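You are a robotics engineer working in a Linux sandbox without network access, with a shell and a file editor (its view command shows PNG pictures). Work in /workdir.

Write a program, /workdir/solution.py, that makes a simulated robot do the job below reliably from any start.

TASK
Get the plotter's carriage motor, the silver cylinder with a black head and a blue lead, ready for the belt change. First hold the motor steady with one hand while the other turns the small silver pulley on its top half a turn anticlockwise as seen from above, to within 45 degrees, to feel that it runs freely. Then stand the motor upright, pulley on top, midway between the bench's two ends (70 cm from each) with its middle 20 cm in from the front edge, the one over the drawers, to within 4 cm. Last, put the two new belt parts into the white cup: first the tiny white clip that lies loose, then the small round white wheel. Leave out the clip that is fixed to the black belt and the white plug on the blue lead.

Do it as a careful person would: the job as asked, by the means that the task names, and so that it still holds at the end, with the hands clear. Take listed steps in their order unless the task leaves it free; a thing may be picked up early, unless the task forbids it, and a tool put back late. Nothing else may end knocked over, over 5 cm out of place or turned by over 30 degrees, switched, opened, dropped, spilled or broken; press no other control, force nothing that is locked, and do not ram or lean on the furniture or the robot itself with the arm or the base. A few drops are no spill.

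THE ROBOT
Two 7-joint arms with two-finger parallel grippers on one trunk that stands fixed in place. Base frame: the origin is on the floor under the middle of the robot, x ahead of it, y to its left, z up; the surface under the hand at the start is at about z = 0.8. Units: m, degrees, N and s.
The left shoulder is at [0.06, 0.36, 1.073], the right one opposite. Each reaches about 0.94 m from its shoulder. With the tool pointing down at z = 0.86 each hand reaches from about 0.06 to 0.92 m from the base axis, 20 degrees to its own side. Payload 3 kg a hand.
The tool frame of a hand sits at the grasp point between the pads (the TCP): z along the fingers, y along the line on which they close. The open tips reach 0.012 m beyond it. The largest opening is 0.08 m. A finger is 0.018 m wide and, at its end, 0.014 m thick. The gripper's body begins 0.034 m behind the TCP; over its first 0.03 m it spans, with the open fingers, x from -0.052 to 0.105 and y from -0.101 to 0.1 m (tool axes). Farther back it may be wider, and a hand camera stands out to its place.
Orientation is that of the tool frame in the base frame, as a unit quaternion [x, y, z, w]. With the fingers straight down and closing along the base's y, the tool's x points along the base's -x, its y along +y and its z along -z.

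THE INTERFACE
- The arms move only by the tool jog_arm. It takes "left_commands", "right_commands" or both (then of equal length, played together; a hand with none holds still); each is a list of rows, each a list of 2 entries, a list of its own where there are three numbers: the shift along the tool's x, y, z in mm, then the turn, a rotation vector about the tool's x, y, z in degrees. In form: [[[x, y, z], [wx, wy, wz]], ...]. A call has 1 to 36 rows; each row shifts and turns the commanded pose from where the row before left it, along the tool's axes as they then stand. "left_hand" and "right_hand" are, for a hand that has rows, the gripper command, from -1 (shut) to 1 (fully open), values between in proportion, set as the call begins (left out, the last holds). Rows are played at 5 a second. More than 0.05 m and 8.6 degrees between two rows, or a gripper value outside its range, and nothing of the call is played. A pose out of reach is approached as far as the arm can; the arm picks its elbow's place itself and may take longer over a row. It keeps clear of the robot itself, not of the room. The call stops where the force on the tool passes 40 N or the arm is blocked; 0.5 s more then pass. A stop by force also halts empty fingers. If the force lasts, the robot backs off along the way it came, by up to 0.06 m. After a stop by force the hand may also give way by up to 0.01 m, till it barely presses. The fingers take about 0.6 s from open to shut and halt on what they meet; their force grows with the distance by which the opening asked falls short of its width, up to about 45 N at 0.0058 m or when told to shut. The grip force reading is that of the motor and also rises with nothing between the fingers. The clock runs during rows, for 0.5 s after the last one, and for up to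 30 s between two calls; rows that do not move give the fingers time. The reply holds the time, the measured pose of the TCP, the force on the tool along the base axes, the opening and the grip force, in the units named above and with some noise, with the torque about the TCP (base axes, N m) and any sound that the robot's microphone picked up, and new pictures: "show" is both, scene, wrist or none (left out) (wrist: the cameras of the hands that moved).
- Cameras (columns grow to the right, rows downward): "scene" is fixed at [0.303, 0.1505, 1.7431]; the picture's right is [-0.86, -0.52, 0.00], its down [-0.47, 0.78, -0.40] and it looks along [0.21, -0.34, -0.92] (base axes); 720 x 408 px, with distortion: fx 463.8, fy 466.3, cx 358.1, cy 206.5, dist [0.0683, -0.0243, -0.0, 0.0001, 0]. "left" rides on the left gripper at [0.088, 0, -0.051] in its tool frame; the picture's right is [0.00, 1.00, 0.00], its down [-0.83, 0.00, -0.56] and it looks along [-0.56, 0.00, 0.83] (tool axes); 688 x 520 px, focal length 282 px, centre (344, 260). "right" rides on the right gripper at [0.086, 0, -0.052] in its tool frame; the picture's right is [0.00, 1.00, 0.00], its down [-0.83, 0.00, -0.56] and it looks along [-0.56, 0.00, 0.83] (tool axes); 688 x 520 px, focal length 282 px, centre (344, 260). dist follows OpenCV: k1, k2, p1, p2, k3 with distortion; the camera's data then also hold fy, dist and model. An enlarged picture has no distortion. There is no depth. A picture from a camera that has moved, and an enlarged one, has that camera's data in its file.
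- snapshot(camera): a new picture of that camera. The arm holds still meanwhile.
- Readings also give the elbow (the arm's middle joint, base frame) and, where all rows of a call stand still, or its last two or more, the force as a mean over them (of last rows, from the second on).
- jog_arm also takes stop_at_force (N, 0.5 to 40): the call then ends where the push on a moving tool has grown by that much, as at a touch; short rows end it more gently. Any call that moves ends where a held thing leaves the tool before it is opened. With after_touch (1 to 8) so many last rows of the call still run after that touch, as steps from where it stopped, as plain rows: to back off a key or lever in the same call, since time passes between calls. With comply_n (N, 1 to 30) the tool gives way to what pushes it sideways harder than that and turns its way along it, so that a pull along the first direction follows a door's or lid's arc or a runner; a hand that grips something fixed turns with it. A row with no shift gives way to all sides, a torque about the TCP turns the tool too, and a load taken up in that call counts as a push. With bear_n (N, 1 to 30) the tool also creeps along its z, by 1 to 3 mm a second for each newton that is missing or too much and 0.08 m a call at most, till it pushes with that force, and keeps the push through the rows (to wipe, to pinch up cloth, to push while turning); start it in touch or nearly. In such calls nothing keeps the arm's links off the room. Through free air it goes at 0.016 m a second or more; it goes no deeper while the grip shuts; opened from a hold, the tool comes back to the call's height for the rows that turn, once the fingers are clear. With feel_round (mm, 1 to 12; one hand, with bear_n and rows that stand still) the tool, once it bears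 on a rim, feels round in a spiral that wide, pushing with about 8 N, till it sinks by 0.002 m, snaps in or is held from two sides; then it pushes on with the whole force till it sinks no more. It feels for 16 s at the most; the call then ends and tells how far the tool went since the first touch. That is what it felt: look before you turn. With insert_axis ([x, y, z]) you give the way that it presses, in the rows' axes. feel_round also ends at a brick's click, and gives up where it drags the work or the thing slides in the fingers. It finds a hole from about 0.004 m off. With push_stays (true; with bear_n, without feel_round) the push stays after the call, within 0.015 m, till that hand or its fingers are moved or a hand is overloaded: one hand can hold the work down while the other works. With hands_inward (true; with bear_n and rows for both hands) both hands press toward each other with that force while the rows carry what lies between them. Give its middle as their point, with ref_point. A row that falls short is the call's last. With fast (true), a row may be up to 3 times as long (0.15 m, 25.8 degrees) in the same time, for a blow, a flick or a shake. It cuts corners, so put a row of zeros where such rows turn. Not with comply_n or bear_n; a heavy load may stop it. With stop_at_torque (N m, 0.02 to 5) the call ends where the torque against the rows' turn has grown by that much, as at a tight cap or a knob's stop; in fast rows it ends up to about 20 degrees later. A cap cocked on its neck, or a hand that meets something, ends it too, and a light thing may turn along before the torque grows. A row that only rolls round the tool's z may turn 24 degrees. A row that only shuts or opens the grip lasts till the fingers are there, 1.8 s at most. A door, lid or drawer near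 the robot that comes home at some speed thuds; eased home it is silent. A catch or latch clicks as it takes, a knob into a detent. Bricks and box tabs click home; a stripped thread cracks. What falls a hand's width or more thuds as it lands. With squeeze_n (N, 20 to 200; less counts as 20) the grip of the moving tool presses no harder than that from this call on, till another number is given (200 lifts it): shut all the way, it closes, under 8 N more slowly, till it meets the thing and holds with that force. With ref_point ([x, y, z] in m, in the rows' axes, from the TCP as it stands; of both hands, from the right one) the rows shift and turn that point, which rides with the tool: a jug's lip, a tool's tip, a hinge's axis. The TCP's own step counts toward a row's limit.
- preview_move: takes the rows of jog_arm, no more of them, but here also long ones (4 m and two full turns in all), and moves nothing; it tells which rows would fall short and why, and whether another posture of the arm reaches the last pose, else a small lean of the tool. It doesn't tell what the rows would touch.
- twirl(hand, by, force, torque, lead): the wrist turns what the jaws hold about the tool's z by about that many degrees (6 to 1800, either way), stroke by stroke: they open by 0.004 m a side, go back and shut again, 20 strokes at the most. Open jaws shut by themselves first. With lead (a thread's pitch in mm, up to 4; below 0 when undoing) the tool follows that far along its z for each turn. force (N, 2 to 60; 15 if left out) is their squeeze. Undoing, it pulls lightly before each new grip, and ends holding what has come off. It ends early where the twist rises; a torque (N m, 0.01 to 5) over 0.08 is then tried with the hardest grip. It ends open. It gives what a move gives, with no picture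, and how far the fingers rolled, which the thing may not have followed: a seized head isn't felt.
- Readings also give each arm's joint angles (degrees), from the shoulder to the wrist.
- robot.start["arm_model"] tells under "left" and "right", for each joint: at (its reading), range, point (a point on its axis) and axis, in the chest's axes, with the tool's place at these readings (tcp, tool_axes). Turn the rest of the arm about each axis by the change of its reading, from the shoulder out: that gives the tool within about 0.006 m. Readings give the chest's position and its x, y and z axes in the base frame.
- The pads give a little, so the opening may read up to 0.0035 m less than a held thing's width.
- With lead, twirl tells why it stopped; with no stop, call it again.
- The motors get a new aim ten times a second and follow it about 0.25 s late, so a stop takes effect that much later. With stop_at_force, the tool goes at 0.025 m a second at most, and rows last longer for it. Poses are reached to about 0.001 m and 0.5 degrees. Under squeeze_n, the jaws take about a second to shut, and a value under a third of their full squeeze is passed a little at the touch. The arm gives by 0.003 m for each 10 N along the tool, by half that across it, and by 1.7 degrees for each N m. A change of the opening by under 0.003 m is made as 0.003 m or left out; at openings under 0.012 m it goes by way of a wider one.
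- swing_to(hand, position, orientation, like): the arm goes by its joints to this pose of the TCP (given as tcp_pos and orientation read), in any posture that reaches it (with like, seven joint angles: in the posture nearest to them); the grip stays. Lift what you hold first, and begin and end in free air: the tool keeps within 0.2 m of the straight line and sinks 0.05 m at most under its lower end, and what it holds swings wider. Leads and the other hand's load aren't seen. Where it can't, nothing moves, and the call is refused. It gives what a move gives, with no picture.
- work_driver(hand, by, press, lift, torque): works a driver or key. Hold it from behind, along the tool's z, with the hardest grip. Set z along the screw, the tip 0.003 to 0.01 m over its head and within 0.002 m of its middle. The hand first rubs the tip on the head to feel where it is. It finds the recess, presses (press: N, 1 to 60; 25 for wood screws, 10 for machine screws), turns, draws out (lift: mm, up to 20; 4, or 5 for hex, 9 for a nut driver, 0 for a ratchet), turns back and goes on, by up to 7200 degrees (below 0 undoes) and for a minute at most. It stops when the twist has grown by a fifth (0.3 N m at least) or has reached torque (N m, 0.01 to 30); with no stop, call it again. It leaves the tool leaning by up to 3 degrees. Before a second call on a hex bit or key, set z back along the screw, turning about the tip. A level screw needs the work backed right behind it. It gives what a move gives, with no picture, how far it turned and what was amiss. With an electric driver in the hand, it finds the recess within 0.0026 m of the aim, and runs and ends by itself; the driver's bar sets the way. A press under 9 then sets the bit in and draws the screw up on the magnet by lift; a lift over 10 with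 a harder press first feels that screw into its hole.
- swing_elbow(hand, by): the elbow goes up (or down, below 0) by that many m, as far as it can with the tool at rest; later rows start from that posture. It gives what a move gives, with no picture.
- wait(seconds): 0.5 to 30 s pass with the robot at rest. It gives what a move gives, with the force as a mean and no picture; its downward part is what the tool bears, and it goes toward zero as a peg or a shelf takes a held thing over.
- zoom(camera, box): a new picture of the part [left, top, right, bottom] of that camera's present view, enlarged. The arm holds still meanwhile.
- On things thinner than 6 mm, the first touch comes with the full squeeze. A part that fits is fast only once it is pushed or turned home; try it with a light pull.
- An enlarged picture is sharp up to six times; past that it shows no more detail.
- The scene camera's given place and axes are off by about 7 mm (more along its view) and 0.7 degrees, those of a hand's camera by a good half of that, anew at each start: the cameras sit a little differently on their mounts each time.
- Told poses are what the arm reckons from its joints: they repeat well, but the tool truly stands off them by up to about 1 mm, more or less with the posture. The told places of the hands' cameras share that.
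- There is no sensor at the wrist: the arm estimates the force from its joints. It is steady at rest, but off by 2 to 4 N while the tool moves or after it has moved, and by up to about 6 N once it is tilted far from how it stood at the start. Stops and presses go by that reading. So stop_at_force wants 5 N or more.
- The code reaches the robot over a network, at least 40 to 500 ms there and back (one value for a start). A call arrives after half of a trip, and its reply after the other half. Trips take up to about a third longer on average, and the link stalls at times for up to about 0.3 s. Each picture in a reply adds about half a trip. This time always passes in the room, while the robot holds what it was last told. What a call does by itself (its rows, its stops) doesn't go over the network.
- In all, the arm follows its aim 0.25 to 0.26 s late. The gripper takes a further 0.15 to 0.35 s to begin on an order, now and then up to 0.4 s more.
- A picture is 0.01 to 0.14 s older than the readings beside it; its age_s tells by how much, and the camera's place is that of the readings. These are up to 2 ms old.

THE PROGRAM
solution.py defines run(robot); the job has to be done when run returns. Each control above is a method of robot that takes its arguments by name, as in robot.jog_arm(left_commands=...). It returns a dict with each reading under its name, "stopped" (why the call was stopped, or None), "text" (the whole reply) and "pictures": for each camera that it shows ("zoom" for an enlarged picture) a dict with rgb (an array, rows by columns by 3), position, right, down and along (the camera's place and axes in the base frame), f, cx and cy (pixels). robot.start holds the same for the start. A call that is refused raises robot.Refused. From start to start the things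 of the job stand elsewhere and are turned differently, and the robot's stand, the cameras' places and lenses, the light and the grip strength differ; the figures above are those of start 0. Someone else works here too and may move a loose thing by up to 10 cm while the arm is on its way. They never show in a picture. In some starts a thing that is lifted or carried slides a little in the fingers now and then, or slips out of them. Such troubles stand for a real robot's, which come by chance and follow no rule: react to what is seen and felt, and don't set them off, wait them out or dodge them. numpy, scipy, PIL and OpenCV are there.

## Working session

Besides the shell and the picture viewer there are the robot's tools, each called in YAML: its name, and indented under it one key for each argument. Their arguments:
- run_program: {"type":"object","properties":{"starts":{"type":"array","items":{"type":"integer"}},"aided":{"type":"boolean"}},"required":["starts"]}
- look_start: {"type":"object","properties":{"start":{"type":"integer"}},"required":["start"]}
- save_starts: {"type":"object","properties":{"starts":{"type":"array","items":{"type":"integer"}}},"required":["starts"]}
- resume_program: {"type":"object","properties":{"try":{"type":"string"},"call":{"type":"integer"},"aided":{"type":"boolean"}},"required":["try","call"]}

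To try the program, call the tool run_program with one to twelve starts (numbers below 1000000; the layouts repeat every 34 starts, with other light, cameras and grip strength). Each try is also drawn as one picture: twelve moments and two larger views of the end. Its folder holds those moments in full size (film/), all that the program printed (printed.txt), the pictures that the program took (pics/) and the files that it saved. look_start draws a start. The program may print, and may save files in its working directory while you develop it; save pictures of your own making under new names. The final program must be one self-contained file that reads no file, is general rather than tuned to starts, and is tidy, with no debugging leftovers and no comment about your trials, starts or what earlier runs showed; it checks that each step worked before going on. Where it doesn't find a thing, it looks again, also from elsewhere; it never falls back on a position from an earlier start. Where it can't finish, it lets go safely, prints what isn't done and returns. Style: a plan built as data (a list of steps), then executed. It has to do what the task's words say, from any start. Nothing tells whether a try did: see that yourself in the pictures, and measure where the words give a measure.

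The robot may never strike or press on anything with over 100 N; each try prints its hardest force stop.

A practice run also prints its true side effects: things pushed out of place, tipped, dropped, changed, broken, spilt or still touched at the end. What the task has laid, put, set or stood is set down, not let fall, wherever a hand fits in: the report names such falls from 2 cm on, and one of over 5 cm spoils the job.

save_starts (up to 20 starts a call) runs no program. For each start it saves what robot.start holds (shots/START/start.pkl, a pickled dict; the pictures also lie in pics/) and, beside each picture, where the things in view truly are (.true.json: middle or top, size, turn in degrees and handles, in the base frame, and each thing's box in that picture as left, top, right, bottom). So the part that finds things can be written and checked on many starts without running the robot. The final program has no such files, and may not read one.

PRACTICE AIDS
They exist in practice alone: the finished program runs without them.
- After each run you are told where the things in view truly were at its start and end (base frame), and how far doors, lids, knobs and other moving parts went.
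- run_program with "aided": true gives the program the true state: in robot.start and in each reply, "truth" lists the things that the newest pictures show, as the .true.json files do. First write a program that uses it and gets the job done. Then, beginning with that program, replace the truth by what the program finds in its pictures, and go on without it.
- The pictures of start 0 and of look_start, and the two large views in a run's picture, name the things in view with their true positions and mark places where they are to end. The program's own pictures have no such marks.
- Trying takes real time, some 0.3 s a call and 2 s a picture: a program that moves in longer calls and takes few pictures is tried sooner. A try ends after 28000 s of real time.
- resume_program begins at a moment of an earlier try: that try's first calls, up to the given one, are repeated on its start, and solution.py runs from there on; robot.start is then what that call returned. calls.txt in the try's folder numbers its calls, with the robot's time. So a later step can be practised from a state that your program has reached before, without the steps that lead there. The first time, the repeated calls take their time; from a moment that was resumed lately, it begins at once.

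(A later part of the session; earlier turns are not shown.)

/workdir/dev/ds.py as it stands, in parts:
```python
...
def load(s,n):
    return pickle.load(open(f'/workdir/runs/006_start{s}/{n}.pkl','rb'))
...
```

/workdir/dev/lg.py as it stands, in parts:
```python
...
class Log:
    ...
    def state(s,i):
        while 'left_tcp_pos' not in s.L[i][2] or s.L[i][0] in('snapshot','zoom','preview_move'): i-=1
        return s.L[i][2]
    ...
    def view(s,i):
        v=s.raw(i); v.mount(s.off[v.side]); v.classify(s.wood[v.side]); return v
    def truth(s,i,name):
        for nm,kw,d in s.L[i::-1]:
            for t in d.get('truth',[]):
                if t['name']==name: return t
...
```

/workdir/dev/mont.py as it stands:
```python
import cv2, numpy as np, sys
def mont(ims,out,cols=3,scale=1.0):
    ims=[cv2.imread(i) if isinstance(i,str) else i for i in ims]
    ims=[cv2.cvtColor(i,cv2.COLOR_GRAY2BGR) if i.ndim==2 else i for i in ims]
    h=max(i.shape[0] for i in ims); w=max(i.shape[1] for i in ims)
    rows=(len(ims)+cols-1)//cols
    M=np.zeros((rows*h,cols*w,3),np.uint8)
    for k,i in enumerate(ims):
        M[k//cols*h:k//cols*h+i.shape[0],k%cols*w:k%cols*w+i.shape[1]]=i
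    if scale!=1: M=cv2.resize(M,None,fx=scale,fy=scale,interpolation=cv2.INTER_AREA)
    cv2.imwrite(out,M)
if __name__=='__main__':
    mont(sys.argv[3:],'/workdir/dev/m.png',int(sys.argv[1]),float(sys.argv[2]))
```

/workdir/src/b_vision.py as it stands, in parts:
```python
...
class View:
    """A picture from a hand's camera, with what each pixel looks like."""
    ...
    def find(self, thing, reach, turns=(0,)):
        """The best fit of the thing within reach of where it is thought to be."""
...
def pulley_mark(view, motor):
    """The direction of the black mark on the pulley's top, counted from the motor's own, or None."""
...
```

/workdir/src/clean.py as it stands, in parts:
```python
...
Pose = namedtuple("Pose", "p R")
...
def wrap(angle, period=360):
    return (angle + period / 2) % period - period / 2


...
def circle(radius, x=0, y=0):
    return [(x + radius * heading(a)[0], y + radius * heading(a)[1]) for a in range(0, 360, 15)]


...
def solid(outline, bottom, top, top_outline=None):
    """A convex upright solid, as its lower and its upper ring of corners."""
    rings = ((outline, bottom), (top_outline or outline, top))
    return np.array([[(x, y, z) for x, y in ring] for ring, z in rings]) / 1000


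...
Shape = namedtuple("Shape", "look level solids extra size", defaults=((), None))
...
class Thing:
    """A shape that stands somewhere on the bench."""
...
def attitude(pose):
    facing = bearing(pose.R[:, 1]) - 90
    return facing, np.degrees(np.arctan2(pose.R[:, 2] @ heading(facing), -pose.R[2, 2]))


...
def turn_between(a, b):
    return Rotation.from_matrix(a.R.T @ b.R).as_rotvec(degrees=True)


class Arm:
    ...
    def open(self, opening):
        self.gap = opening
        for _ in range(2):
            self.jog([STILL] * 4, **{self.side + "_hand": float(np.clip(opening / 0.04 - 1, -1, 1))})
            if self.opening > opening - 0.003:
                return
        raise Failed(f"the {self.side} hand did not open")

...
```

```bash
cd /workdir/dev; cat > p2.py <<'E'
from lg import *
run=sys.argv[1]; a,b=map(int,sys.argv[2:4]); h=sys.argv[4]; names=sys.argv[5].split(',')
L=pickle.load(open(f'/workdir/runs/{run}/log.pkl','rb'))
for i,(nm,kw,d) in list(enumerate(L))[a:b]:
    if h+'_tcp_pos' not in d or nm in('snapshot','zoom','preview_move'): print(i,nm,kw.get('camera','')); continue
    P=Pose(np.array(d[h+'_tcp_pos']),Rotation.from_quat(d[h+'_orientation']).as_matrix())
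    T=[(t['centre'],t.get('now',t.get('yaw')),t.get('tilt')) for n in names for t in d.get('truth',[]) if n in t['name']]
    print(i,nm[:5],len(kw.get(h+'_commands',[])),kw.get(h+'_hand',''),P.p,np.round(attitude(P),0),'w',d[h+'_width'],'F',d[h+'_ft_force'],T,(d['stopped'] or '')[:60])
E
python3 p2.py 008_start24 42 66 right 'motor pulley'; grep -a find ../runs/008_start24/log.txt | head -8;  python3 p2.py 008_start20 44 66 right 'motor pulley'; grep -a find ../runs/008_start20/log.txt | head -8
```

```text
42 jog_a 0  [ 0.3491 -0.5474  1.1487] [-0. -0.] w 0.08 F [-0.5, -1.0, -0.6] [([0.633, -0.056, 0.92], 0.0, None)] 
43 preview_move 
44 jog_a 14  [ 0.6449 -0.1213  1.0254] [-76. -20.] w 0.08 F [1.3, -0.4, 0.5] [([0.633, -0.056, 0.92], 0.0, None)] 
45 snapshot right
46 zoom right
47 preview_move 
48 jog_a 4 -0.19999999999999996 [ 0.6451 -0.1201  1.0255] [-76. -20.] w 0.032 F [0.8, -1.0, -0.5] [([0.633, -0.056, 0.92], 0.0, None)] 
49 jog_a 8  [ 0.6264 -0.0799  0.9543] [-98. -40.] w 0.032 F [0.2, -2.9, 1.4] [([0.633, -0.056, 0.92], 0.0, None)] 
50 jog_a 6  [ 0.6298 -0.0619  0.9309] [-98. -40.] w 0.032 F [0.5, -2.1, 1.3] [([0.633, -0.056, 0.92], 0.0, None)] 
51 jog_a 1  [ 0.6305 -0.0613  0.9317] [-98. -40.] w 0.032 F [0.2, -3.2, 0.4] [([0.633, -0.056, 0.92], 0.0, None)] 
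52 jog_a 8 -1 [ 0.6314 -0.062   0.9321] [-98. -40.] w 0.0176 F [2.5, -3.2, 0.8] [([0.632, -0.056, 0.92], -0.3, None)] 
53 jog_a 8  [ 0.634  -0.0621  0.9323] [-54. -40.] w 0.0176 F [7.3, -0.8, 1.6] [([0.63, -0.057, 0.92], 45.0, None)] 
54 jog_a 4 -0.19999999999999996 [ 0.6354 -0.0617  0.9321] [-54. -40.] w 0.0316 F [1.7, -2.2, 2.0] [([0.632, -0.057, 0.92], 44.8, None)] 
55 jog_a 7  [ 0.6258 -0.0616  0.9308] [-98. -40.] w 0.0316 F [0.4, -2.2, 0.8] [([0.632, -0.057, 0.92], 44.8, None)] 
56 jog_a 8 -1 [ 0.6284 -0.0631  0.9316] [-99. -40.] w 0.0176 F [7.7, -2.9, 0.7] [([0.629, -0.056, 0.92], 36.8, None)] 
57 jog_a 8  [ 0.6315 -0.062   0.9318] [-54. -40.] w 0.0176 F [13.3, -1.0, 0.8] [([0.627, -0.056, 0.921], 82.4, None)] 
58 jog_a 4 -0.19999999999999996 [ 0.6344 -0.0619  0.9315] [-54. -40.] w 0.0316 F [1.3, -1.5, 1.9] [([0.632, -0.056, 0.92], 81.9, None)] 
59 jog_a 7  [ 0.6239 -0.0617  0.9312] [-98. -40.] w 0.032 F [4.5, -1.8, 0.5] [([0.631, -0.056, 0.92], 45.1, None)] 
60 jog_a 8 -1 [ 0.6263 -0.0628  0.9317] [-99. -40.] w 0.0176 F [10.4, -2.3, -0.6] [([0.627, -0.055, 0.921], 36.2, None)] 
61 jog_a 8  [ 0.6295 -0.0613  0.932 ] [-53. -40.] w 0.0176 F [15.7, -1.7, 2.2] [([0.625, -0.055, 0.921], 82.4, None)] 
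62 jog_a 4 -0.19999999999999996 [ 0.6329 -0.0614  0.9315] [-54. -40.] w 0.0316 F [-0.2, -1.2, 1.1] [([0.632, -0.056, 0.92], 81.2, None)] 
63 jog_a 7  [ 0.6233 -0.0612  0.9314] [-97. -40.] w 0.032 F [5.1, -3.1, 1.5] [([0.631, -0.056, 0.92], 21.1, None)] 
64 jog_a 8 -1 [ 0.6256 -0.0624  0.9324] [-98. -40.] w 0.0176 F [11.9, -0.5, -0.5] [([0.626, -0.056, 0.921], 18.5, None)] 
65 jog_a 8  [ 0.6282 -0.0618  0.9322] [-54. -40.] w 0.0176 F [16.0, 1.0, 1.8] [([0.625, -0.057, 0.921], 64.2, None)] 
[28 35s] find _ T(0.7281,-0.2145,0,s0.43) 0.1300 (0) -> T(0.7261,-0.2155,0,s0.92) 
[31 38s] find _ T(0.6321,-0.0555,0,s0.39) 0.1300 <72> -> T(0.6311,-0.0575,0,s0.82) 
[37 55s] find _ T(0.6311,-0.0575,0,s0.82) 0.0160 -> T(0.6351,-0.0555,0,s0.79) 
[39 58s] find _ T(0.6311,-0.0575,0,s0.82) 0.0200 -> T(0.6341,-0.0515,0,s0.82) 
[41 61s] find _ T(0.6311,-0.0575,0,s0.82) 0.0200 -> T(0.6331,-0.0555,0,s0.47) 
[45 69s] find _ T(0.6311,-0.0575,0,s0.82) 0.0150 <11> -> T(0.6301,-0.0595,2,s0.57) 
[70 121s] find _ T(0.6301,-0.0595,2,s0.57) 0.0150 <11> -> T(0.6301,-0.0595,2,s0.57) 
[91 161s] find _ T(0.6301,-0.0595,2,s0.57) 0.0150 <11> -> T(0.6301,-0.0575,-2,s0.54) 
44 jog_a 15  [ 0.6943 -0.093   1.0236] [-76. -20.] w 0.08 F [-0.9, -3.1, -1.6] [([0.68, -0.031, 0.92], 0.0, None)] 
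45 snapshot right
46 zoom right
47 preview_move 
48 jog_a 4 -0.19999999999999996 [ 0.6942 -0.0941  1.0237] [-76. -20.] w 0.032 F [-0.4, -2.7, -1.5] [([0.68, -0.031, 0.92], 0.0, None)] 
49 jog_a 8  [ 0.6724 -0.0537  0.9542] [-99. -40.] w 0.032 F [-0.3, -3.0, -0.2] [([0.68, -0.031, 0.92], 0.0, None)] 
50 jog_a 6  [ 0.675  -0.035   0.9316] [-99. -40.] w 0.032 F [-0.8, -3.7, -1.1] [([0.68, -0.031, 0.92], 0.0, None)] 
51 jog_a 1  [ 0.6751 -0.0352  0.9312] [-99. -40.] w 0.032 F [-0.6, -2.4, -1.7] [([0.68, -0.031, 0.92], 0.0, None)] 
52 jog_a 8 -1 [ 0.6773 -0.0354  0.9316] [-99. -40.] w 0.0176 F [4.1, -4.0, -0.7] [([0.678, -0.031, 0.92], -1.4, None)] 
53 jog_a 8  [ 0.6791 -0.0357  0.9316] [-54. -40.] w 0.0176 F [6.8, -2.1, -3.3] [([0.677, -0.031, 0.92], 43.5, None)] 
54 jog_a 4 -0.19999999999999996 [ 0.6809 -0.0358  0.9314] [-54. -40.] w 0.0316 F [-0.5, -2.5, -3.1] [([0.68, -0.031, 0.92], 43.4, None)] 
55 jog_a 7  [ 0.6717 -0.0339  0.9309] [-98. -40.] w 0.032 F [2.0, -3.5, -3.2] [([0.68, -0.03, 0.92], 37.2, None)] 
56 jog_a 8 -1 [ 0.6743 -0.0357  0.9318] [-98. -40.] w 0.0176 F [9.3, -2.3, -3.2] [([0.676, -0.03, 0.921], 31.8, None)] 
57 jog_a 8  [ 0.6765 -0.0346  0.9321] [-54. -40.] w 0.0176 F [10.7, -2.8, -2.8] [([0.674, -0.03, 0.921], 78.0, None)] 
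58 jog_a 4 -0.19999999999999996 [ 0.6783 -0.0351  0.9317] [-54. -40.] w 0.0324 F [-1.3, -3.1, -2.7] [([0.679, -0.03, 0.92], 78.1, None)] 
59 jog_a 7  [ 0.67   -0.0341  0.9314] [-99. -40.] w 0.0328 F [1.6, -3.9, -2.6] [([0.679, -0.03, 0.92], 38.8, None)] 
60 jog_a 8 -1 [ 0.6734 -0.035   0.9319] [-98. -40.] w 0.0176 F [9.8, -3.3, -1.4] [([0.675, -0.029, 0.921], 29.9, None)] 
61 jog_a 8  [ 0.6757 -0.0344  0.932 ] [-54. -40.] w 0.0176 F [12.6, -3.0, -2.7] [([0.673, -0.029, 0.921], 77.1, None)] 
62 jog_a 4 -0.19999999999999996 [ 0.6773 -0.0348  0.9315] [-54. -40.] w 0.0324 F [0.0, -3.3, -2.5] [([0.679, -0.03, 0.92], 77.6, None)] 
63 jog_a 7  [ 0.6701 -0.0346  0.9316] [-98. -40.] w 0.0328 F [2.8, -4.4, -2.4] [([0.678, -0.031, 0.92], 9.6, None)] 
64 jog_a 8 -1 [ 0.6732 -0.035   0.9323] [-98. -40.] w 0.0176 F [10.1, -3.0, -1.4] [([0.675, -0.029, 0.921], 0.4, None)] 
65 jog_a 8  [ 0.6755 -0.0343  0.9321] [-54. -40.] w 0.0176 F [14.2, -2.5, -0.7] [([0.672, -0.029, 0.921], 46.3, None)] 
[28 44s] find _ T(0.6315,-0.2889,0,s0.54) 0.1300 (0) -> T(0.6295,-0.2889,0,s0.92) 
[31 49s] find _ T(0.6795,-0.0309,15,s0.39) 0.1300 <72> -> T(0.6775,-0.0309,18,s0.81) 
[37 66s] find _ T(0.6775,-0.0309,18,s0.81) 0.0160 -> T(0.6825,-0.0309,18,s0.85) 
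[39 70s] find _ T(0.6775,-0.0309,18,s0.81) 0.0200 -> T(0.6825,-0.0259,18,s0.84) 
[41 74s] find _ T(0.6775,-0.0309,18,s0.81) 0.0200 -> T(0.6835,-0.0319,18,s0.48) 
[45 82s] find _ T(0.6775,-0.0309,18,s0.81) 0.0150 <11> -> T(0.6755,-0.0329,22,s0.51) 
[70 141s] find _ T(0.6755,-0.0329,22,s0.51) 0.0150 <11> -> T(0.6755,-0.0319,18,s0.49) 
[95 198s] find _ T(0.6755,-0.0319,18,s0.49) 0.0150 <11> -> T(0.6755,-0.0309,18,s0.47) 
```

```bash
cd /workdir/dev; cat > p3.py <<'E'
from lg import *
run=sys.argv[1]; a,b=map(int,sys.argv[2:4]); h=sys.argv[4]
L=pickle.load(open(f'/workdir/runs/{run}/log.pkl','rb'))
def ps(d): return Pose(np.array(d[h+'_tcp_pos']),Rotation.from_quat(d[h+'_orientation']).as_matrix())
C=ps(L[0][2])
for i,(nm,kw,d) in list(enumerate(L))[:b]:
    if nm=='swing_to' and kw['hand']==h and 'refused' not in d: C=Pose(np.array(kw['position']),Rotation.from_quat(kw['orientation']).as_matrix())
    elif nm=='jog_arm' and h+'_commands' in kw:
        for s,w in kw[h+'_commands']: C=Pose(C.p+C.R@np.array(s)/1000,C.R@Rotation.from_rotvec(w,degrees=True).as_matrix())
        if d['stopped']: C=ps(d)
    else: continue
    P=ps(d)
    if i>=a: print(i,nm[:5],len(kw.get(h+'_commands',[])),str(kw.get(h+'_hand',''))[:4],C.p,'meas-cmd',((P.p-C.p)*1000).round(1),turn_between(C,P).round(1),'w',d[h+'_width'],'F',d[h+'_ft_force'],(d['stopped'] or '')[:30])
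E
python3 p3.py 008_start24 0 75 right; python3 - <<'E'
import pickle
L=pickle.load(open('/workdir/runs/008_start24/log.pkl','rb'))
for i in (53,54): print(L[i][2]['text'][:900])
E
```

```text
2 jog_a 9  [ 0.35 -0.55  1.15] meas-cmd [-0.5  0.4  0.1] [-0.1 -0.2 -0.1] w 0.08 F [-0.8, 0.5, -0.5] 
15 jog_a 3  [ 0.3729 -0.4504  1.1791] meas-cmd [-0.1  0.4  0.3] [ 0.2 -0.1 -0.2] w 0.08 F [0.8, -1.8, -0.1] 
18 jog_a 8  [ 0.3927 -0.1803  1.0702] meas-cmd [ 0.  -0.1 -0. ] [-0.   0.2 -0.2] w 0.08 F [-0.7, -1.8, 0.6] 
21 jog_a 8  [ 0.661  -0.3208  1.0913] meas-cmd [-0.5  1.   0.6] [ 0.2 -0.  -0.2] w 0.08 F [0.9, -0.7, 0.3] 
24 jog_a 8  [ 0.6633 -0.031   1.09  ] meas-cmd [-0.5  0.4  1.6] [ 0.3 -0.   0. ] w 0.08 F [1.6, -2.0, 0.8] 
27 jog_a 15  [ 0.717  -0.2779  0.9946] meas-cmd [-0.1  0.5  0.3] [0.1 0.5 0.3] w 0.08 F [-0.2, 0.3, -0.4] 
30 jog_a 5  [ 0.6421 -0.1193  1.0444] meas-cmd [ 0.3 -0.9  0.2] [ 0.1 -0.1 -0.2] w 0.08 F [0.2, -0.3, 2.1] 
33 jog_a 14  [ 0.348  -0.5481  1.1489] meas-cmd [ 1.1  0.7 -0.2] [-0.2  0.1  0.1] w 0.08 F [0.2, -1.2, -0.5] 
44 jog_a 14  [ 0.645  -0.1205  1.0254] meas-cmd [-0.1 -0.8 -0. ] [0.  0.1 0.1] w 0.08 F [1.3, -0.4, 0.5] 
48 jog_a 4 -0.1 [ 0.645  -0.1205  1.0254] meas-cmd [0.1 0.4 0.1] [ 0.1 -0.   0.1] w 0.032 F [0.8, -1.0, -0.5] 
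49 jog_a 8  [ 0.627  -0.0808  0.9542] meas-cmd [-0.6  0.9  0.1] [0.2 0.1 0.1] w 0.032 F [0.2, -2.9, 1.4] 
50 jog_a 6  [ 0.6306 -0.0624  0.9312] meas-cmd [-0.8  0.5 -0.3] [ 0.1 -0.1 -0.1] w 0.032 F [0.5, -2.1, 1.3] 
51 jog_a 1  [ 0.6306 -0.0619  0.9316] meas-cmd [-0.1  0.6  0.1] [ 0.4  0.1 -0. ] w 0.032 F [0.2, -3.2, 0.4] 
52 jog_a 8 -1 [ 0.6306 -0.0619  0.9316] meas-cmd [ 0.8 -0.1  0.5] [0.2 0.1 0.1] w 0.0176 F [2.5, -3.2, 0.8] 
53 jog_a 8  [ 0.632  -0.0615  0.9316] meas-cmd [ 2.  -0.6  0.7] [-0.1 -0.1  0.1] w 0.0176 F [7.3, -0.8, 1.6] 
54 jog_a 4 -0.1 [ 0.632  -0.0615  0.9316] meas-cmd [ 3.4 -0.2  0.5] [ 0.1 -0.2  0.2] w 0.0316 F [1.7, -2.2, 2.0] 
55 jog_a 7  [ 0.6265 -0.0613  0.9308] meas-cmd [-0.7 -0.3 -0. ] [0.1 0.2 0. ] w 0.0316 F [0.4, -2.2, 0.8] 
56 jog_a 8 -1 [ 0.6265 -0.0613  0.9308] meas-cmd [ 1.9 -1.8  0.8] [-0.2 -0.1  0.1] w 0.0176 F [7.7, -2.9, 0.7] 
57 jog_a 8  [ 0.6279 -0.0609  0.9308] meas-cmd [ 3.6 -1.1  1. ] [-0.2  0.   0.2] w 0.0176 F [13.3, -1.0, 0.8] 
58 jog_a 4 -0.1 [ 0.6279 -0.0609  0.9308] meas-cmd [ 6.5 -1.   0.7] [-0.3  0.   0.3] w 0.0316 F [1.3, -1.5, 1.9] 
59 jog_a 7  [ 0.6234 -0.0604  0.9306] meas-cmd [ 0.5 -1.3  0.6] [-0.1  0.   0.2] w 0.032 F [4.5, -1.8, 0.5] 
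60 jog_a 8 -1 [ 0.6234 -0.0604  0.9306] meas-cmd [ 2.9 -2.4  1.1] [-0.7  0.   0.5] w 0.0176 F [10.4, -2.3, -0.6] 
61 jog_a 8  [ 0.6248 -0.0601  0.9306] meas-cmd [ 4.7 -1.2  1.4] [-0.7 -0.1  0.5] w 0.0176 F [15.7, -1.7, 2.2] 
62 jog_a 4 -0.1 [ 0.6248 -0.0601  0.9306] meas-cmd [ 8.1 -1.3  0.9] [-1.  -0.1  1. ] w 0.0316 F [-0.2, -1.2, 1.1] 
63 jog_a 7  [ 0.6218 -0.0602  0.9304] meas-cmd [ 1.5 -1.   1. ] [-0.1 -0.2  0.2] w 0.032 F [5.1, -3.1, 1.5] 
64 jog_a 8 -1 [ 0.6218 -0.0602  0.9304] meas-cmd [ 3.8 -2.2  2. ] [-0.7  0.2  0.2] w 0.0176 F [11.9, -0.5, -0.5] 
65 jog_a 8  [ 0.6232 -0.0598  0.9304] meas-cmd [ 5.  -2.   1.8] [-0.7 -0.1  0.3] w 0.0176 F [16.0, 1.0, 1.8] 
66 jog_a 4 -0.1 [ 0.6232 -0.0598  0.9304] meas-cmd [ 8.4 -1.8  1.5] [-1.2 -0.3  1. ] w 0.0316 F [0.9, -1.9, 0.4] 
67 jog_a 5  [ 0.6509 -0.0955  0.9983] meas-cmd [0.4 0.2 1. ] [0.1 0.2 0.1] w 0.0316 F [3.2, -1.2, -0.9] 
69 jog_a 5  [ 0.6453 -0.1221  1.0253] meas-cmd [ 0.5  0.1 -0.1] [0.2 0.1 0.1] w 0.0316 F [1.1, 0.4, 0.3] 
73 jog_a 4 -0.1 [ 0.6453 -0.1221  1.0253] meas-cmd [0.4 0.8 0.3] [ 0.3  0.2 -0. ] w 0.0316 F [0.9, 0.1, -0.2] 
74 jog_a 8  [ 0.6279 -0.0815  0.9538] meas-cmd [0.  0.6 0.4] [ 0.1 -0.  -0.2] w 0.0316 F [1.1, -2.0, 2.2] 
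clock: 83.1
left_tcp_pos: [0.6307, -0.0546, 0.8556]
left_orientation: [0.67, -0.422, 0.52, 0.321]
left_ft_force: [-6.8, 0.2, -0.5]
left_torque: [0.19, -0.36, 0.04]
left_width: 0.0472
left_gripper_force: 40.5
left_joint angles: [8.3, 41.8, 23.9, 107.8, 130.6, 40.8, 12.7]
left_elbow: [0.3189, 0.288, 1.258]
right_tcp_pos: [0.634, -0.0621, 0.9323]
right_orientation: [0.424, 0.84, 0.154, -0.303]
right_ft_force: [7.3, -0.8, 1.6]
right_torque: [0.02, -0.16, -0.02]
right_width: 0.0176
right_gripper_force: 20.2
right_joint angles: [7.6, 34.1, 12.5, 93.9, 32.9, 69.6, 55.9]
right_elbow: [0.2999, -0.3101, 1.2891]
right joints allow a turn about the tool's z of: [70.0, -310.0]
chest position: [0.0, -0.0002, 1.0729]
chest axes: [[1.0, 0.0, 0.0], [0.0, 1.0, 0.0001], [0.0, -0.0001, 1.0]]
clock: 86.2
left_tcp_pos: [0.6317, -0.0543, 0.8555]
left_orientation: [0.673, -0.418, 0.516, 0.324]
left_ft_force: [-3.0, -1.1, -0.9]
left_mean force: [-2.94, -1.04, -1.27]
left_torque: [0.33, -0.25, 0.09]
left_width: 0.0472
left_gripper_force: 39.9
left_joint angles: [8.2, 41.9, 24.0, 107.6, 130.4, 40.6, 13.6]
left_elbow: [0.3202, 0.2888, 1.258]
right_tcp_pos: [0.6354, -0.0617, 0.9321]
right_orientation: [0.424, 0.84, 0.152, -0.303]
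right_ft_force: [1.7, -2.2, 2.0]
right_mean force: [1.81, -2.06, 2.04]
right_torque: [0.02, -0.09, -0.03]
right_width: 0.0316
right_gripper_force: 0.0
right_joint angles: [7.7, 34.4, 12.4, 93.4, 32.7, 69.8, 56.1]
right_elbow: [0.3007, -0.31, 1.2881]
right joints allow a turn about the tool's z of: [70.0, -310.0]
chest position: [0.0, -0.0, 1.0729]
chest axes: [[1.0, 0.0, 0.0], [0.0, 1.0, 0.0], [0.0, 0.0, 1.0]]
```

```bash
cd /workdir/dev; cat > p4.py <<'E'
from lg import *
D=[]
for s in (2,5,6,8,9,12,14,16,18,20,23,24):
    g=Log(f'008_start{s}')
    for i,(nm,kw,d) in enumerate(g.L):
        if nm=='zoom' and g.state(i)['left_width']<0.06 and g.state(i)['left_tcp_pos'][2]<0.87:
            v=g.view(i); t=g.truth(i,'motor pulley'); m=g.truth(i,'carriage motor')
            D.append((s,i,{k:getattr(v,k) for k in ('eye','axes','f','centre','free','rgb')},v.looks['light'],t,m))
pickle.dump(D,open('pz.pkl','wb'))
ims=[];last=None;n=0
for s,i,v,l,t,m in D:
    n=n+1 if s==last else 0; last=s
    if n<2: ims.append(np.ascontiguousarray(v['rgb'][100:420,184:504,::-1]))
mont(ims,'m.png',6,0.8)
E
python3 p4.py
```

```text
(no output)
```

View /workdir/dev/m.png

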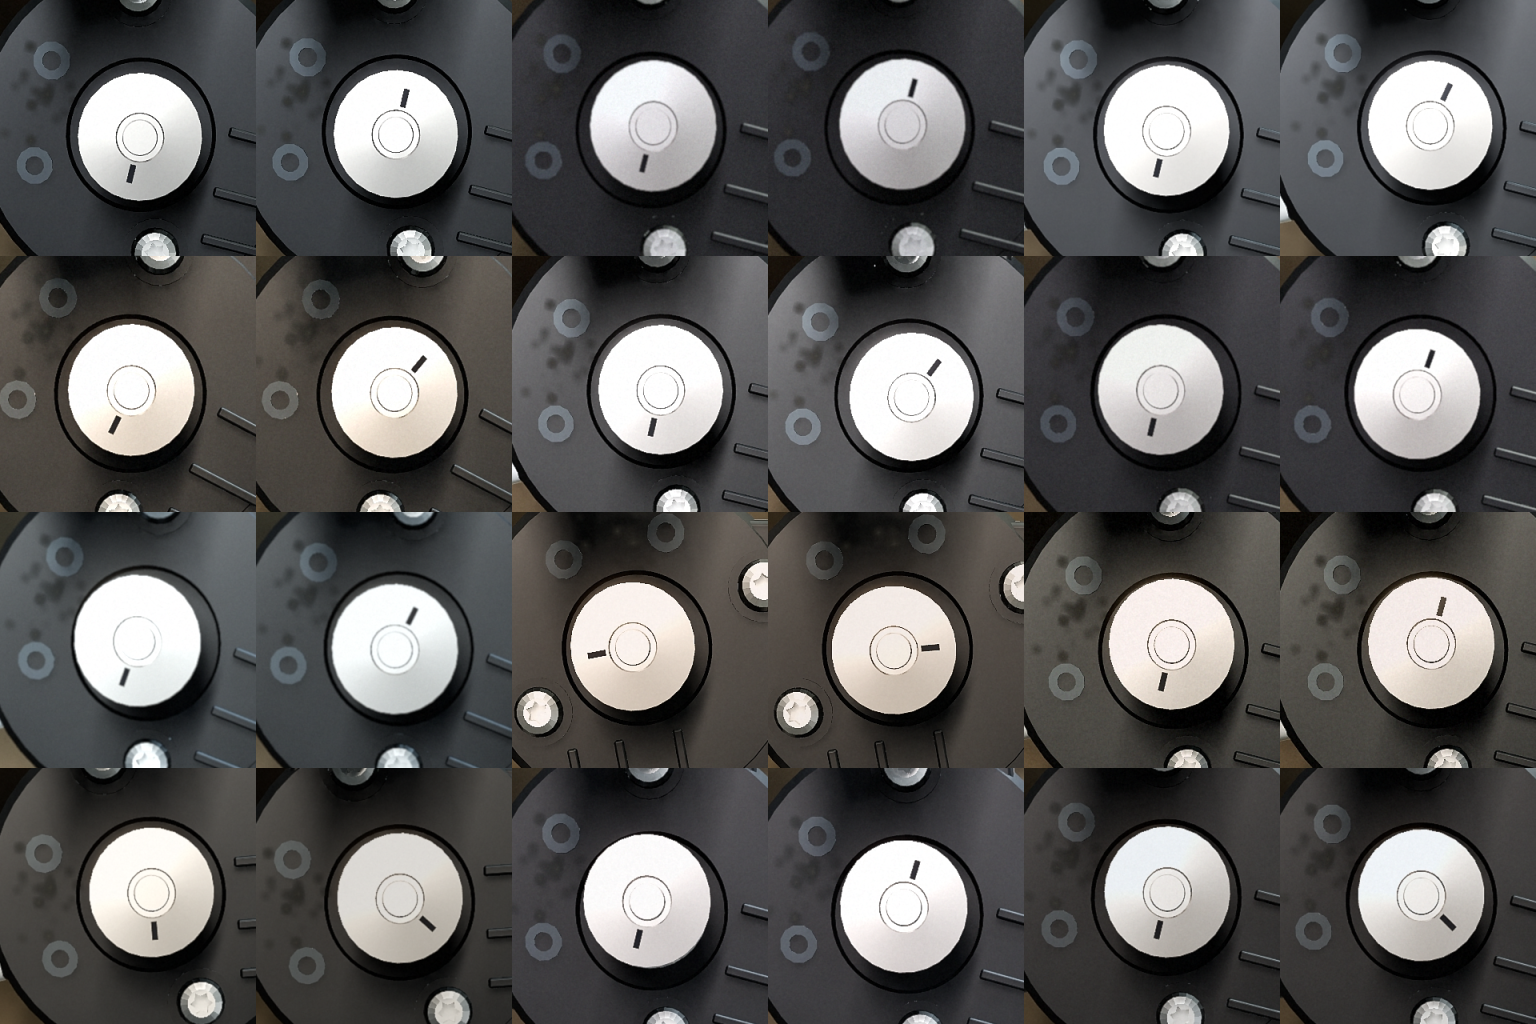

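```bash
cd /workdir/dev; cat > p5.py <<'E'
from lg import *
PULLEY=Shape("light",0.132,[solid(circle(9),131,132)])
for s,i,vv,l,t,m in pickle.load(open('pz.pkl','rb')):
    v=View.__new__(View); v.__dict__.update(vv); v.looks={'light':l}
    f=v.find(Thing(PULLEY,np.array(t['centre'][:2])+[0.003,-0.004]),0.01)
    mk=pulley_mark(v,replace(f,yaw=m['yaw']+90))
    print(s,i,((f.xy-t['centre'][:2])*1000).round(1),round(f.score,2),mk is not None and round(wrap(mk-t['now']-270),1), end=' | ')
E
python3 p5.py
```

```text
2 46 [0. 0.] 1.54 3.0 | 2 71 [ 0.  -0.5] 1.53 -1.2 | 2 84 [-0.5 -0.5] 1.53 -4.5 | 5 46 [0.  0.5] 1.58 2.0 | 5 71 [0.  0.5] 1.58 -2.9 | 6 46 [-0.  -1.5] 1.38 3.0 | 6 71 [-0.  -1.5] 1.39 -2.9 | 6 84 [-0.5 -1.5] 1.4 -3.5 | 8 46 [-3. -0.] 1.52 2.0 | 8 71 [-2.5 -0. ] 1.51 -4.2 | 8 84 [-2.5 -0. ] 1.53 -3.6 | 9 46 [-1.   1.5] 1.39 2.0 | 9 71 [-0.5  1.5] 1.35 -5.6 | 9 88 [-0.5  1.5] 1.39 0.8 | 12 46 [ 2.5 -0.5] 1.6 -1.0 | 12 71 [ 3.  -0.5] 1.59 -0.1 | 12 84 [ 3.  -0.5] 1.6 1.2 | 14 46 [-1.   1.5] 1.36 -2.0 | 14 71 [-1.   1.5] 1.45 -2.8 | 14 84 [-1.  2.] 1.34 0.8 | 16 46 [ 0.5 -0.5] 1.48 3.0 | 16 71 [-0.  0.] 1.47 -5.4 | 16 208 [  0.  -19.5] 0.0 False | 16 234 [  0.  -19.5] 0.0 False | 16 250 [  0.  -19.5] 0.0 False | 18 46 [ 1.  -0.5] 1.42 0.0 | 18 71 [ 1.5 -1. ] 1.42 0.1 | 18 84 [ 1.5 -1. ] 1.42 1.2 | 20 46 [-2.  -0.5] 1.51 2.0 | 20 71 [-2.5 -1.5] 1.51 1.8 | 20 96 [-3.  -0.5] 1.5 3.3 | 20 140 [-3. -1.] 1.49 -1.9 | 20 184 [-3.  -0.5] 1.52 -0.2 | 20 209 [-2.5 -0.5] 1.51 -0.6 | 20 230 [-3.  -0.5] 1.51 1.5 | 20 251 [-3.  -0.5] 1.54 -3.2 | 20 274 [-2.5 -1. ] 1.52 -0.2 | 20 291 [-3. -1.] 1.53 1.1 | 23 46 [ 1.5 -1.5] 1.51 0.0 | 23 71 [ 1.5 -2. ] 1.5 -0.4 | 24 46 [-1.5 -2. ] 1.62 0.0 | 24 71 [-1.  -2.5] 1.61 1.8 | 24 92 [-1.5 -2. ] 1.63 0.6 | 24 105 [-1.  -1.5] 1.62 2.5 | 
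```

```bash
cd /workdir/runs; awk '/locate_part _ wheel/{f=1} f' 008_start2/log.txt | cut -c1-180 | grep -av "open left\|as_part" | head -100
```

```text
[164 252s] locate_part _ wheel -> (T(0.6109,0.2756,135,s0.93),[]) 
[168 259s] open right 0.0420 -> None at P(0.351,-0.551,1.149,f0,p0) w 0.0418 F [0.1, 0.6, 1.3]
[173 268s] find _ T(0.6109,0.2756,135,s0.93) 0.0140 -> T(0.6114,0.2751,135,s0.95) 
[174 272s] creep right P(0.608,0.274,0.821,f-165,p-24) -> False at P(0.608,0.273,0.820,f-165,p-24) w 0.0418 F [-0.4, -0.6, -0.3]
[176 276s]    TRUTH spare idler pulley [0.612, 0.274, 0.807] 42.0 1 moved 2
[176 276s] shut right 25 -> 0.0146 at P(0.608,0.274,0.820,f-165,p-24) w 0.0146 F [0.5, -0.5, 2.0]
[178 286s]    TRUTH spare idler pulley [0.558, -0.194, 0.88] -22.0 21 moved 477
[179 288s]    TRUTH spare idler pulley [0.634, -0.25, 0.879] -30.0 24 moved 94
[179 288s] carry _ right [39 P(0.608,0.274,0.820,f-165,p-24)..P(0.633,-0.251,0.892,f-240,p0)] -> None top 0.893 w 0.0146 at P(0.635,-0.251,0.892,f-240,p0)
[179 288s] carry_to _ right [5 P(0.633,-0.251,0.827,f-240,p0)..P(0.633,-0.251,0.827,f60,p0)] <15394> -> P(0.633,-0.251,0.827,f-240,p0) 
[180 288s] find _ T(0.6330,-0.2510,0,s0.83) 0.1200 -> T(0.6340,-0.2530,0,s0.66) 
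[181 290s]    TRUTH spare idler pulley [0.632, -0.252, 0.878] -30.0 24 moved 2
[181 290s] carry _ right (P(0.634,-0.253,0.892,f-240,p0)) -> None top 0.892 w 0.0146 at P(0.633,-0.253,0.892,f-240,p-0)
[182 293s]    TRUTH spare idler pulley [0.633, -0.251, 0.834] -30.0 24 moved 44
[182 293s] STOP stopped in row 11 (right hand): the force on the tool changed by as much as was asked; the commanded pose now 
[182 293s] creep right P(0.634,-0.253,0.835,f-240,p0) -> True at P(0.634,-0.253,0.848,f-240,p-0) w 0.0146 F [1.3, -2.1, 2.5]
[183 301s]    TRUTH spare idler pulley [0.609, 0.164, 0.843] 27.0 5 moved 416
[184 302s]    TRUTH spare idler pulley [0.605, 0.175, 0.807] 31.0 0 moved 38
[184 302s] STOP stopped in row 3 (right hand): the held thing left the tool; the commanded pose is now the measured one
[184 302s] carry RAISED Failed('stopped in row 3 (right hand): the held thing left the tool; the commanded pose is now the measured one')
[184 302s] let_go RAISED Failed('stopped in row 3 (right hand): the held thing left the tool; the commanded pose is now the measured one')
[185 302s]   preview: left hand would fall short: row 2, 3, 4, 5 (row 2: the arm would meet the other arm; short by 0.024 m and 3.0 degrees; no clear posture reaches the last pose 
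[186 302s]   preview: left hand would fall short: row 2, 3, 4, 5 (row 2: the arm would meet the other arm; short by 0.029 m and 3.0 degrees; no clear posture reaches the last pose 
[187 302s]   preview: left hand would fall short: row 2, 3, 4 (row 2: the arm would meet the other arm; short by 0.097 m and 12.0 degrees; no clear posture reaches the last pose fr
[188 302s]   preview: left hand would fall short: row 3, 4, 5 (row 3: the arm would meet the other arm; short by 0.169 m and 36.0 degrees; no clear posture reaches the last pose fr
[189 302s]   preview: left hand would fall short: row 2, 3, 4 (row 2: the arm would meet the other arm; short by 0.105 m and 10.0 degrees; no clear posture reaches the last pose fr
[190 302s]   preview: left hand would fall short: row 3, 4, 5 (row 3: the arm would meet the other arm; short by 0.165 m and 40.0 degrees; no clear posture reaches the last pose fr
[191 302s]   preview: left hand would fall short: row 3, 4, 5 (row 3: the arm would meet the other arm; short by 0.159 m and 39.0 degrees; no clear posture reaches the last pose fr
[192 302s]   preview: left hand would fall short: row 3, 4, 5 (row 3: the arm would meet the other arm; short by 0.166 m and 36.0 degrees; no clear posture reaches the last pose fr
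[196 305s]   preview: left hand would fall short: row 2 (row 2: the arm would meet the other arm; short by 0.008 m and 0.0 degrees; no clear posture reaches the last pose from here
[199 308s] survey _ -> None bench [ 0.392 -0.032] blobs [0.522 0.085]x1 [0.589 0.088]x1
[202 314s] find _ T(0.8170,0.3200,0,s0.24) 0.1300 (0) -> T(0.9470,0.2850,0,s0.24) 
[205 318s] find _ T(0.9040,0.2030,0,s0.24) 0.1300 (0) -> T(0.8700,0.2810,0,s0.34) 
[209 324s]   preview: left hand would fall short: row 2 (row 2: the arm would meet the other arm; short by 0.077 m and 2.0 degrees; no clear posture reaches the last pose from here
[212 328s] survey _ -> None bench [ 0.392 -0.032] blobs [0.642 0.093]x2 [0.658 0.041]x1 [0.632 0.033]x1 [ 0.895 -0.25 ]x1 [ 0.98  -0.291]x1
[213 328s]   preview: left hand would fall short: row 4 (row 4: joint 7 at its end (1 is at the shoulder); short by 0.022 m and 10.0 degrees; another posture of the arm reaches the
[217 333s]   preview: left hand would fall short: row 2 (row 2: the arm would meet the other arm; short by 0.053 m and 1.0 degrees; no clear posture reaches the last pose from here
[220 336s] survey _ -> None bench [ 0.392 -0.032] blobs [0.654 0.042]x1 [0.524 0.084]x1
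[223 343s] find _ T(0.8200,0.2450,0,s0.24) 0.1300 (0) -> T(0.9390,0.2830,0,s0.25) 
[226 344s] find _ T(0.8200,0.3110,0,s0.22) 0.1300 (0) -> T(0.9480,0.2860,0,s0.26) 
[226 344s] locate RAISED Failed('the cup was not found')
[227 347s] open right 0.0420 -> None at P(0.604,0.209,0.846,f-174,p-21) w 0.0424 F [0.8, -0.3, 0.2]
[228 348s] let_go RAISED Failed('the right hand fell short of its aim')
[234 358s] find _ T(0.6340,-0.2530,0,s0.66) 0.1300 (0) -> T(0.6330,-0.2520,0,s0.83) 
[234 358s] locate _ cup _ T(0.6340,-0.2530,0,s0.66) -> T(0.6330,-0.2520,0,s0.83) 
[247 369s] locate_part _ wheel -> (T(0.6049,0.1754,90,s0.91),[]) 
[251 379s] open right 0.0420 -> None at P(0.349,-0.550,1.151,f-0,p0) w 0.0424 F [-0.5, 0.1, -0.4]
[256 386s] find _ T(0.6049,0.1754,90,s0.91) 0.0140 -> T(0.6054,0.1734,90,s0.95) 
[257 390s] creep right P(0.602,0.177,0.821,f-225,p-35) -> False at P(0.601,0.178,0.821,f-225,p-35) w 0.0424 F [-0.5, 1.1, 1.2]
[259 394s] shut right 25 -> 0.0148 at P(0.601,0.178,0.821,f-225,p-35) w 0.0148 F [-0.6, 1.2, 1.5]
[261 403s]    TRUTH spare idler pulley [0.466, 0.063, 0.807] 22.0 0 moved 178
[261 403s] STOP stopped in row 24 (right hand): the held thing left the tool; the commanded pose is now the measured one
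[261 403s] SOUND ['heard: thud']
[261 403s] carry RAISED Failed('stopped in row 24 (right hand): the held thing left the tool; the commanded pose is now the measured one')
[261 403s] carry_to RAISED Failed('stopped in row 24 (right hand): the held thing left the tool; the commanded pose is now the measured one')
[262 405s] open right 0.0420 -> None at P(0.475,0.038,0.978,f-237,p-23) w 0.0424 F [-0.8, 0.4, 0.2]
[264 408s] let_go _ -> None 
[267 410s] find _ T(0.6330,-0.2520,0,s0.83) 0.1300 (0) -> T(0.6340,-0.2520,0,s0.82) 
[267 410s] locate _ cup _ T(0.6330,-0.2520,0,s0.83) -> T(0.6340,-0.2520,0,s0.82) 
[278 416s] locate_part _ wheel -> (T(0.4657,0.0616,90,s0.91),<29>) 
[280 425s] open right 0.0420 -> None at P(0.431,0.115,0.992,f-237,p-20) w 0.0424 F [-0.8, -0.7, 0.2]
[285 434s] find _ T(0.4657,0.0616,90,s0.91) 0.0140 -> T(0.4662,0.0616,90,s0.91) 
[286 438s] creep right P(0.465,0.063,0.820,f-60,p12) -> False at P(0.465,0.063,0.821,f-60,p12) w 0.0424 F [0.0, -0.4, 2.1]
[288 442s] shut right 25 -> 0.0146 at P(0.465,0.064,0.821,f-60,p12) w 0.0146 F [-0.2, -0.3, 1.6]
[290 452s]    TRUTH spare idler pulley [0.634, -0.25, 0.875] 19.0 11 moved 361
[291 453s]    TRUTH spare idler pulley [0.634, -0.251, 0.877] 19.0 11 moved 2
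[291 453s] carry _ right [23 P(0.460,0.073,0.870,f-60,p12)..P(0.634,-0.252,0.893,f-60,p0)] -> None top 0.981 w 0.0146 at P(0.634,-0.252,0.893,f-60,p0)
[291 453s] carry_to _ right [5 P(0.634,-0.252,0.828,f-60,p0)..P(0.634,-0.252,0.830,f-80,p0)] <15435> -> P(0.634,-0.252,0.828,f-60,p0) 
[292 453s] find _ T(0.6340,-0.2520,0,s0.82) 0.1200 -> T(0.6340,-0.2510,0,s0.73) 
[293 454s] carry _ right (P(0.634,-0.251,0.893,f-60,p0)) -> None top 0.893 w 0.0146 at P(0.634,-0.251,0.893,f-60,p0)
[294 457s]    TRUTH spare idler pulley [0.634, -0.25, 0.832] 19.0 6 moved 45
[294 457s] STOP stopped in row 12 (right hand): the force on the tool changed by as much as was asked; the commanded pose now 
[294 457s] creep right P(0.634,-0.251,0.836,f-60,p0) -> True at P(0.634,-0.251,0.848,f-60,p0) w 0.0146 F [0.1, 0.6, -0.9]
[295 465s]    TRUTH spare idler pulley [0.461, 0.071, 0.855] 18.0 6 moved 365
[295 465s] carry _ right [22 P(0.634,-0.251,0.873,f-60,p0)..P(0.460,0.073,0.870,f-60,p12)] -> None top 0.981 w 0.0146 at P(0.460,0.073,0.871,f-60,p11)
[296 471s]    TRUTH spare idler pulley [0.466, 0.062, 0.807] 19.0 3 moved 49
[296 471s] creep right P(0.465,0.064,0.820,f-60,p11) -> False at P(0.465,0.064,0.823,f-60,p12) w 0.0146 F [0.3, 0.4, 4.1]
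[297 473s] open right 0.0420 -> None at P(0.465,0.064,0.821,f-60,p12) w 0.0416 F [0.2, 1.1, 1.0]
[298 476s] set_down _ right [0.4646 0.0636 0.8209] 0.0420 -> None 
[299 477s] let_go _ -> None 
[302 480s] find _ T(0.6340,-0.2510,0,s0.73) 0.1300 (0) -> T(0.6340,-0.2520,0,s0.94) 
[302 480s] locate _ cup _ T(0.6340,-0.2510,0,s0.73) -> T(0.6340,-0.2520,0,s0.94) 
[310 485s] locate_part _ wheel -> (T(0.4661,0.0619,90,s0.94),<30>) 
[312 495s] open right 0.0420 -> None at P(0.493,0.018,0.991,f-60,p-20) w 0.0416 F [0.6, -0.6, 1.1]
[317 499s] find _ T(0.4661,0.0619,90,s0.94) 0.0140 -> T(0.4666,0.0614,90,s0.92) 
[318 503s] creep right P(0.466,0.063,0.820,f-60,p12) -> False at P(0.465,0.063,0.819,f-60,p12) w 0.0416 F [-0.2, 0.8, 0.3]
[320 507s] shut right 25 -> 0.0150 at P(0.465,0.063,0.819,f-60,p12) w 0.0150 F [-0.2, 0.9, 0.4]
[322 517s]    TRUTH spare idler pulley [0.631, -0.252, 0.877] 19.0 11 moved 362
[323 518s] carry _ right [23 P(0.459,0.073,0.873,f-60,p12)..P(0.634,-0.252,0.889,f-60,p0)] -> None top 0.980 w 0.0150 at P(0.632,-0.253,0.889,f-60,p0)
[323 518s] carry_to _ right [5 P(0.634,-0.252,0.829,f-60,p0)..P(0.634,-0.252,0.831,f-80,p0)] <15435> -> P(0.634,-0.252,0.829,f-60,p0) 
[324 518s] find _ T(0.6340,-0.2520,0,s0.94) 0.1200 -> T(0.6340,-0.2510,0,s0.72) 
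[325 519s]    TRUTH spare idler pulley [0.634, -0.25, 0.877] 19.0 12 moved 4
[325 519s] carry _ right (P(0.634,-0.251,0.889,f-60,p0)) -> None top 0.889 w 0.0150 at P(0.635,-0.251,0.889,f-60,p-0)
[326 522s]    TRUTH spare idler pulley [0.633, -0.251, 0.832] 18.0 8 moved 45
[326 522s] STOP stopped in row 11 (right hand): the force on the tool changed by as much as was asked; the commanded pose now 
[326 522s] creep right P(0.634,-0.251,0.837,f-60,p0) -> True at P(0.634,-0.251,0.844,f-60,p-0) w 0.0150 F [-1.2, 0.1, 0.8]
[327 529s]    TRUTH spare idler pulley [0.482, 0.034, 0.807] 19.0 0 moved 323
[327 529s] STOP stopped in row 29 (right hand): the held thing left the tool; the commanded pose is now the measured one
[327 529s] SOUND ['heard: thud']
[327 529s] carry RAISED Failed('stopped in row 29 (right hand): the held thing left the tool; the commanded pose is now the measured one')
```

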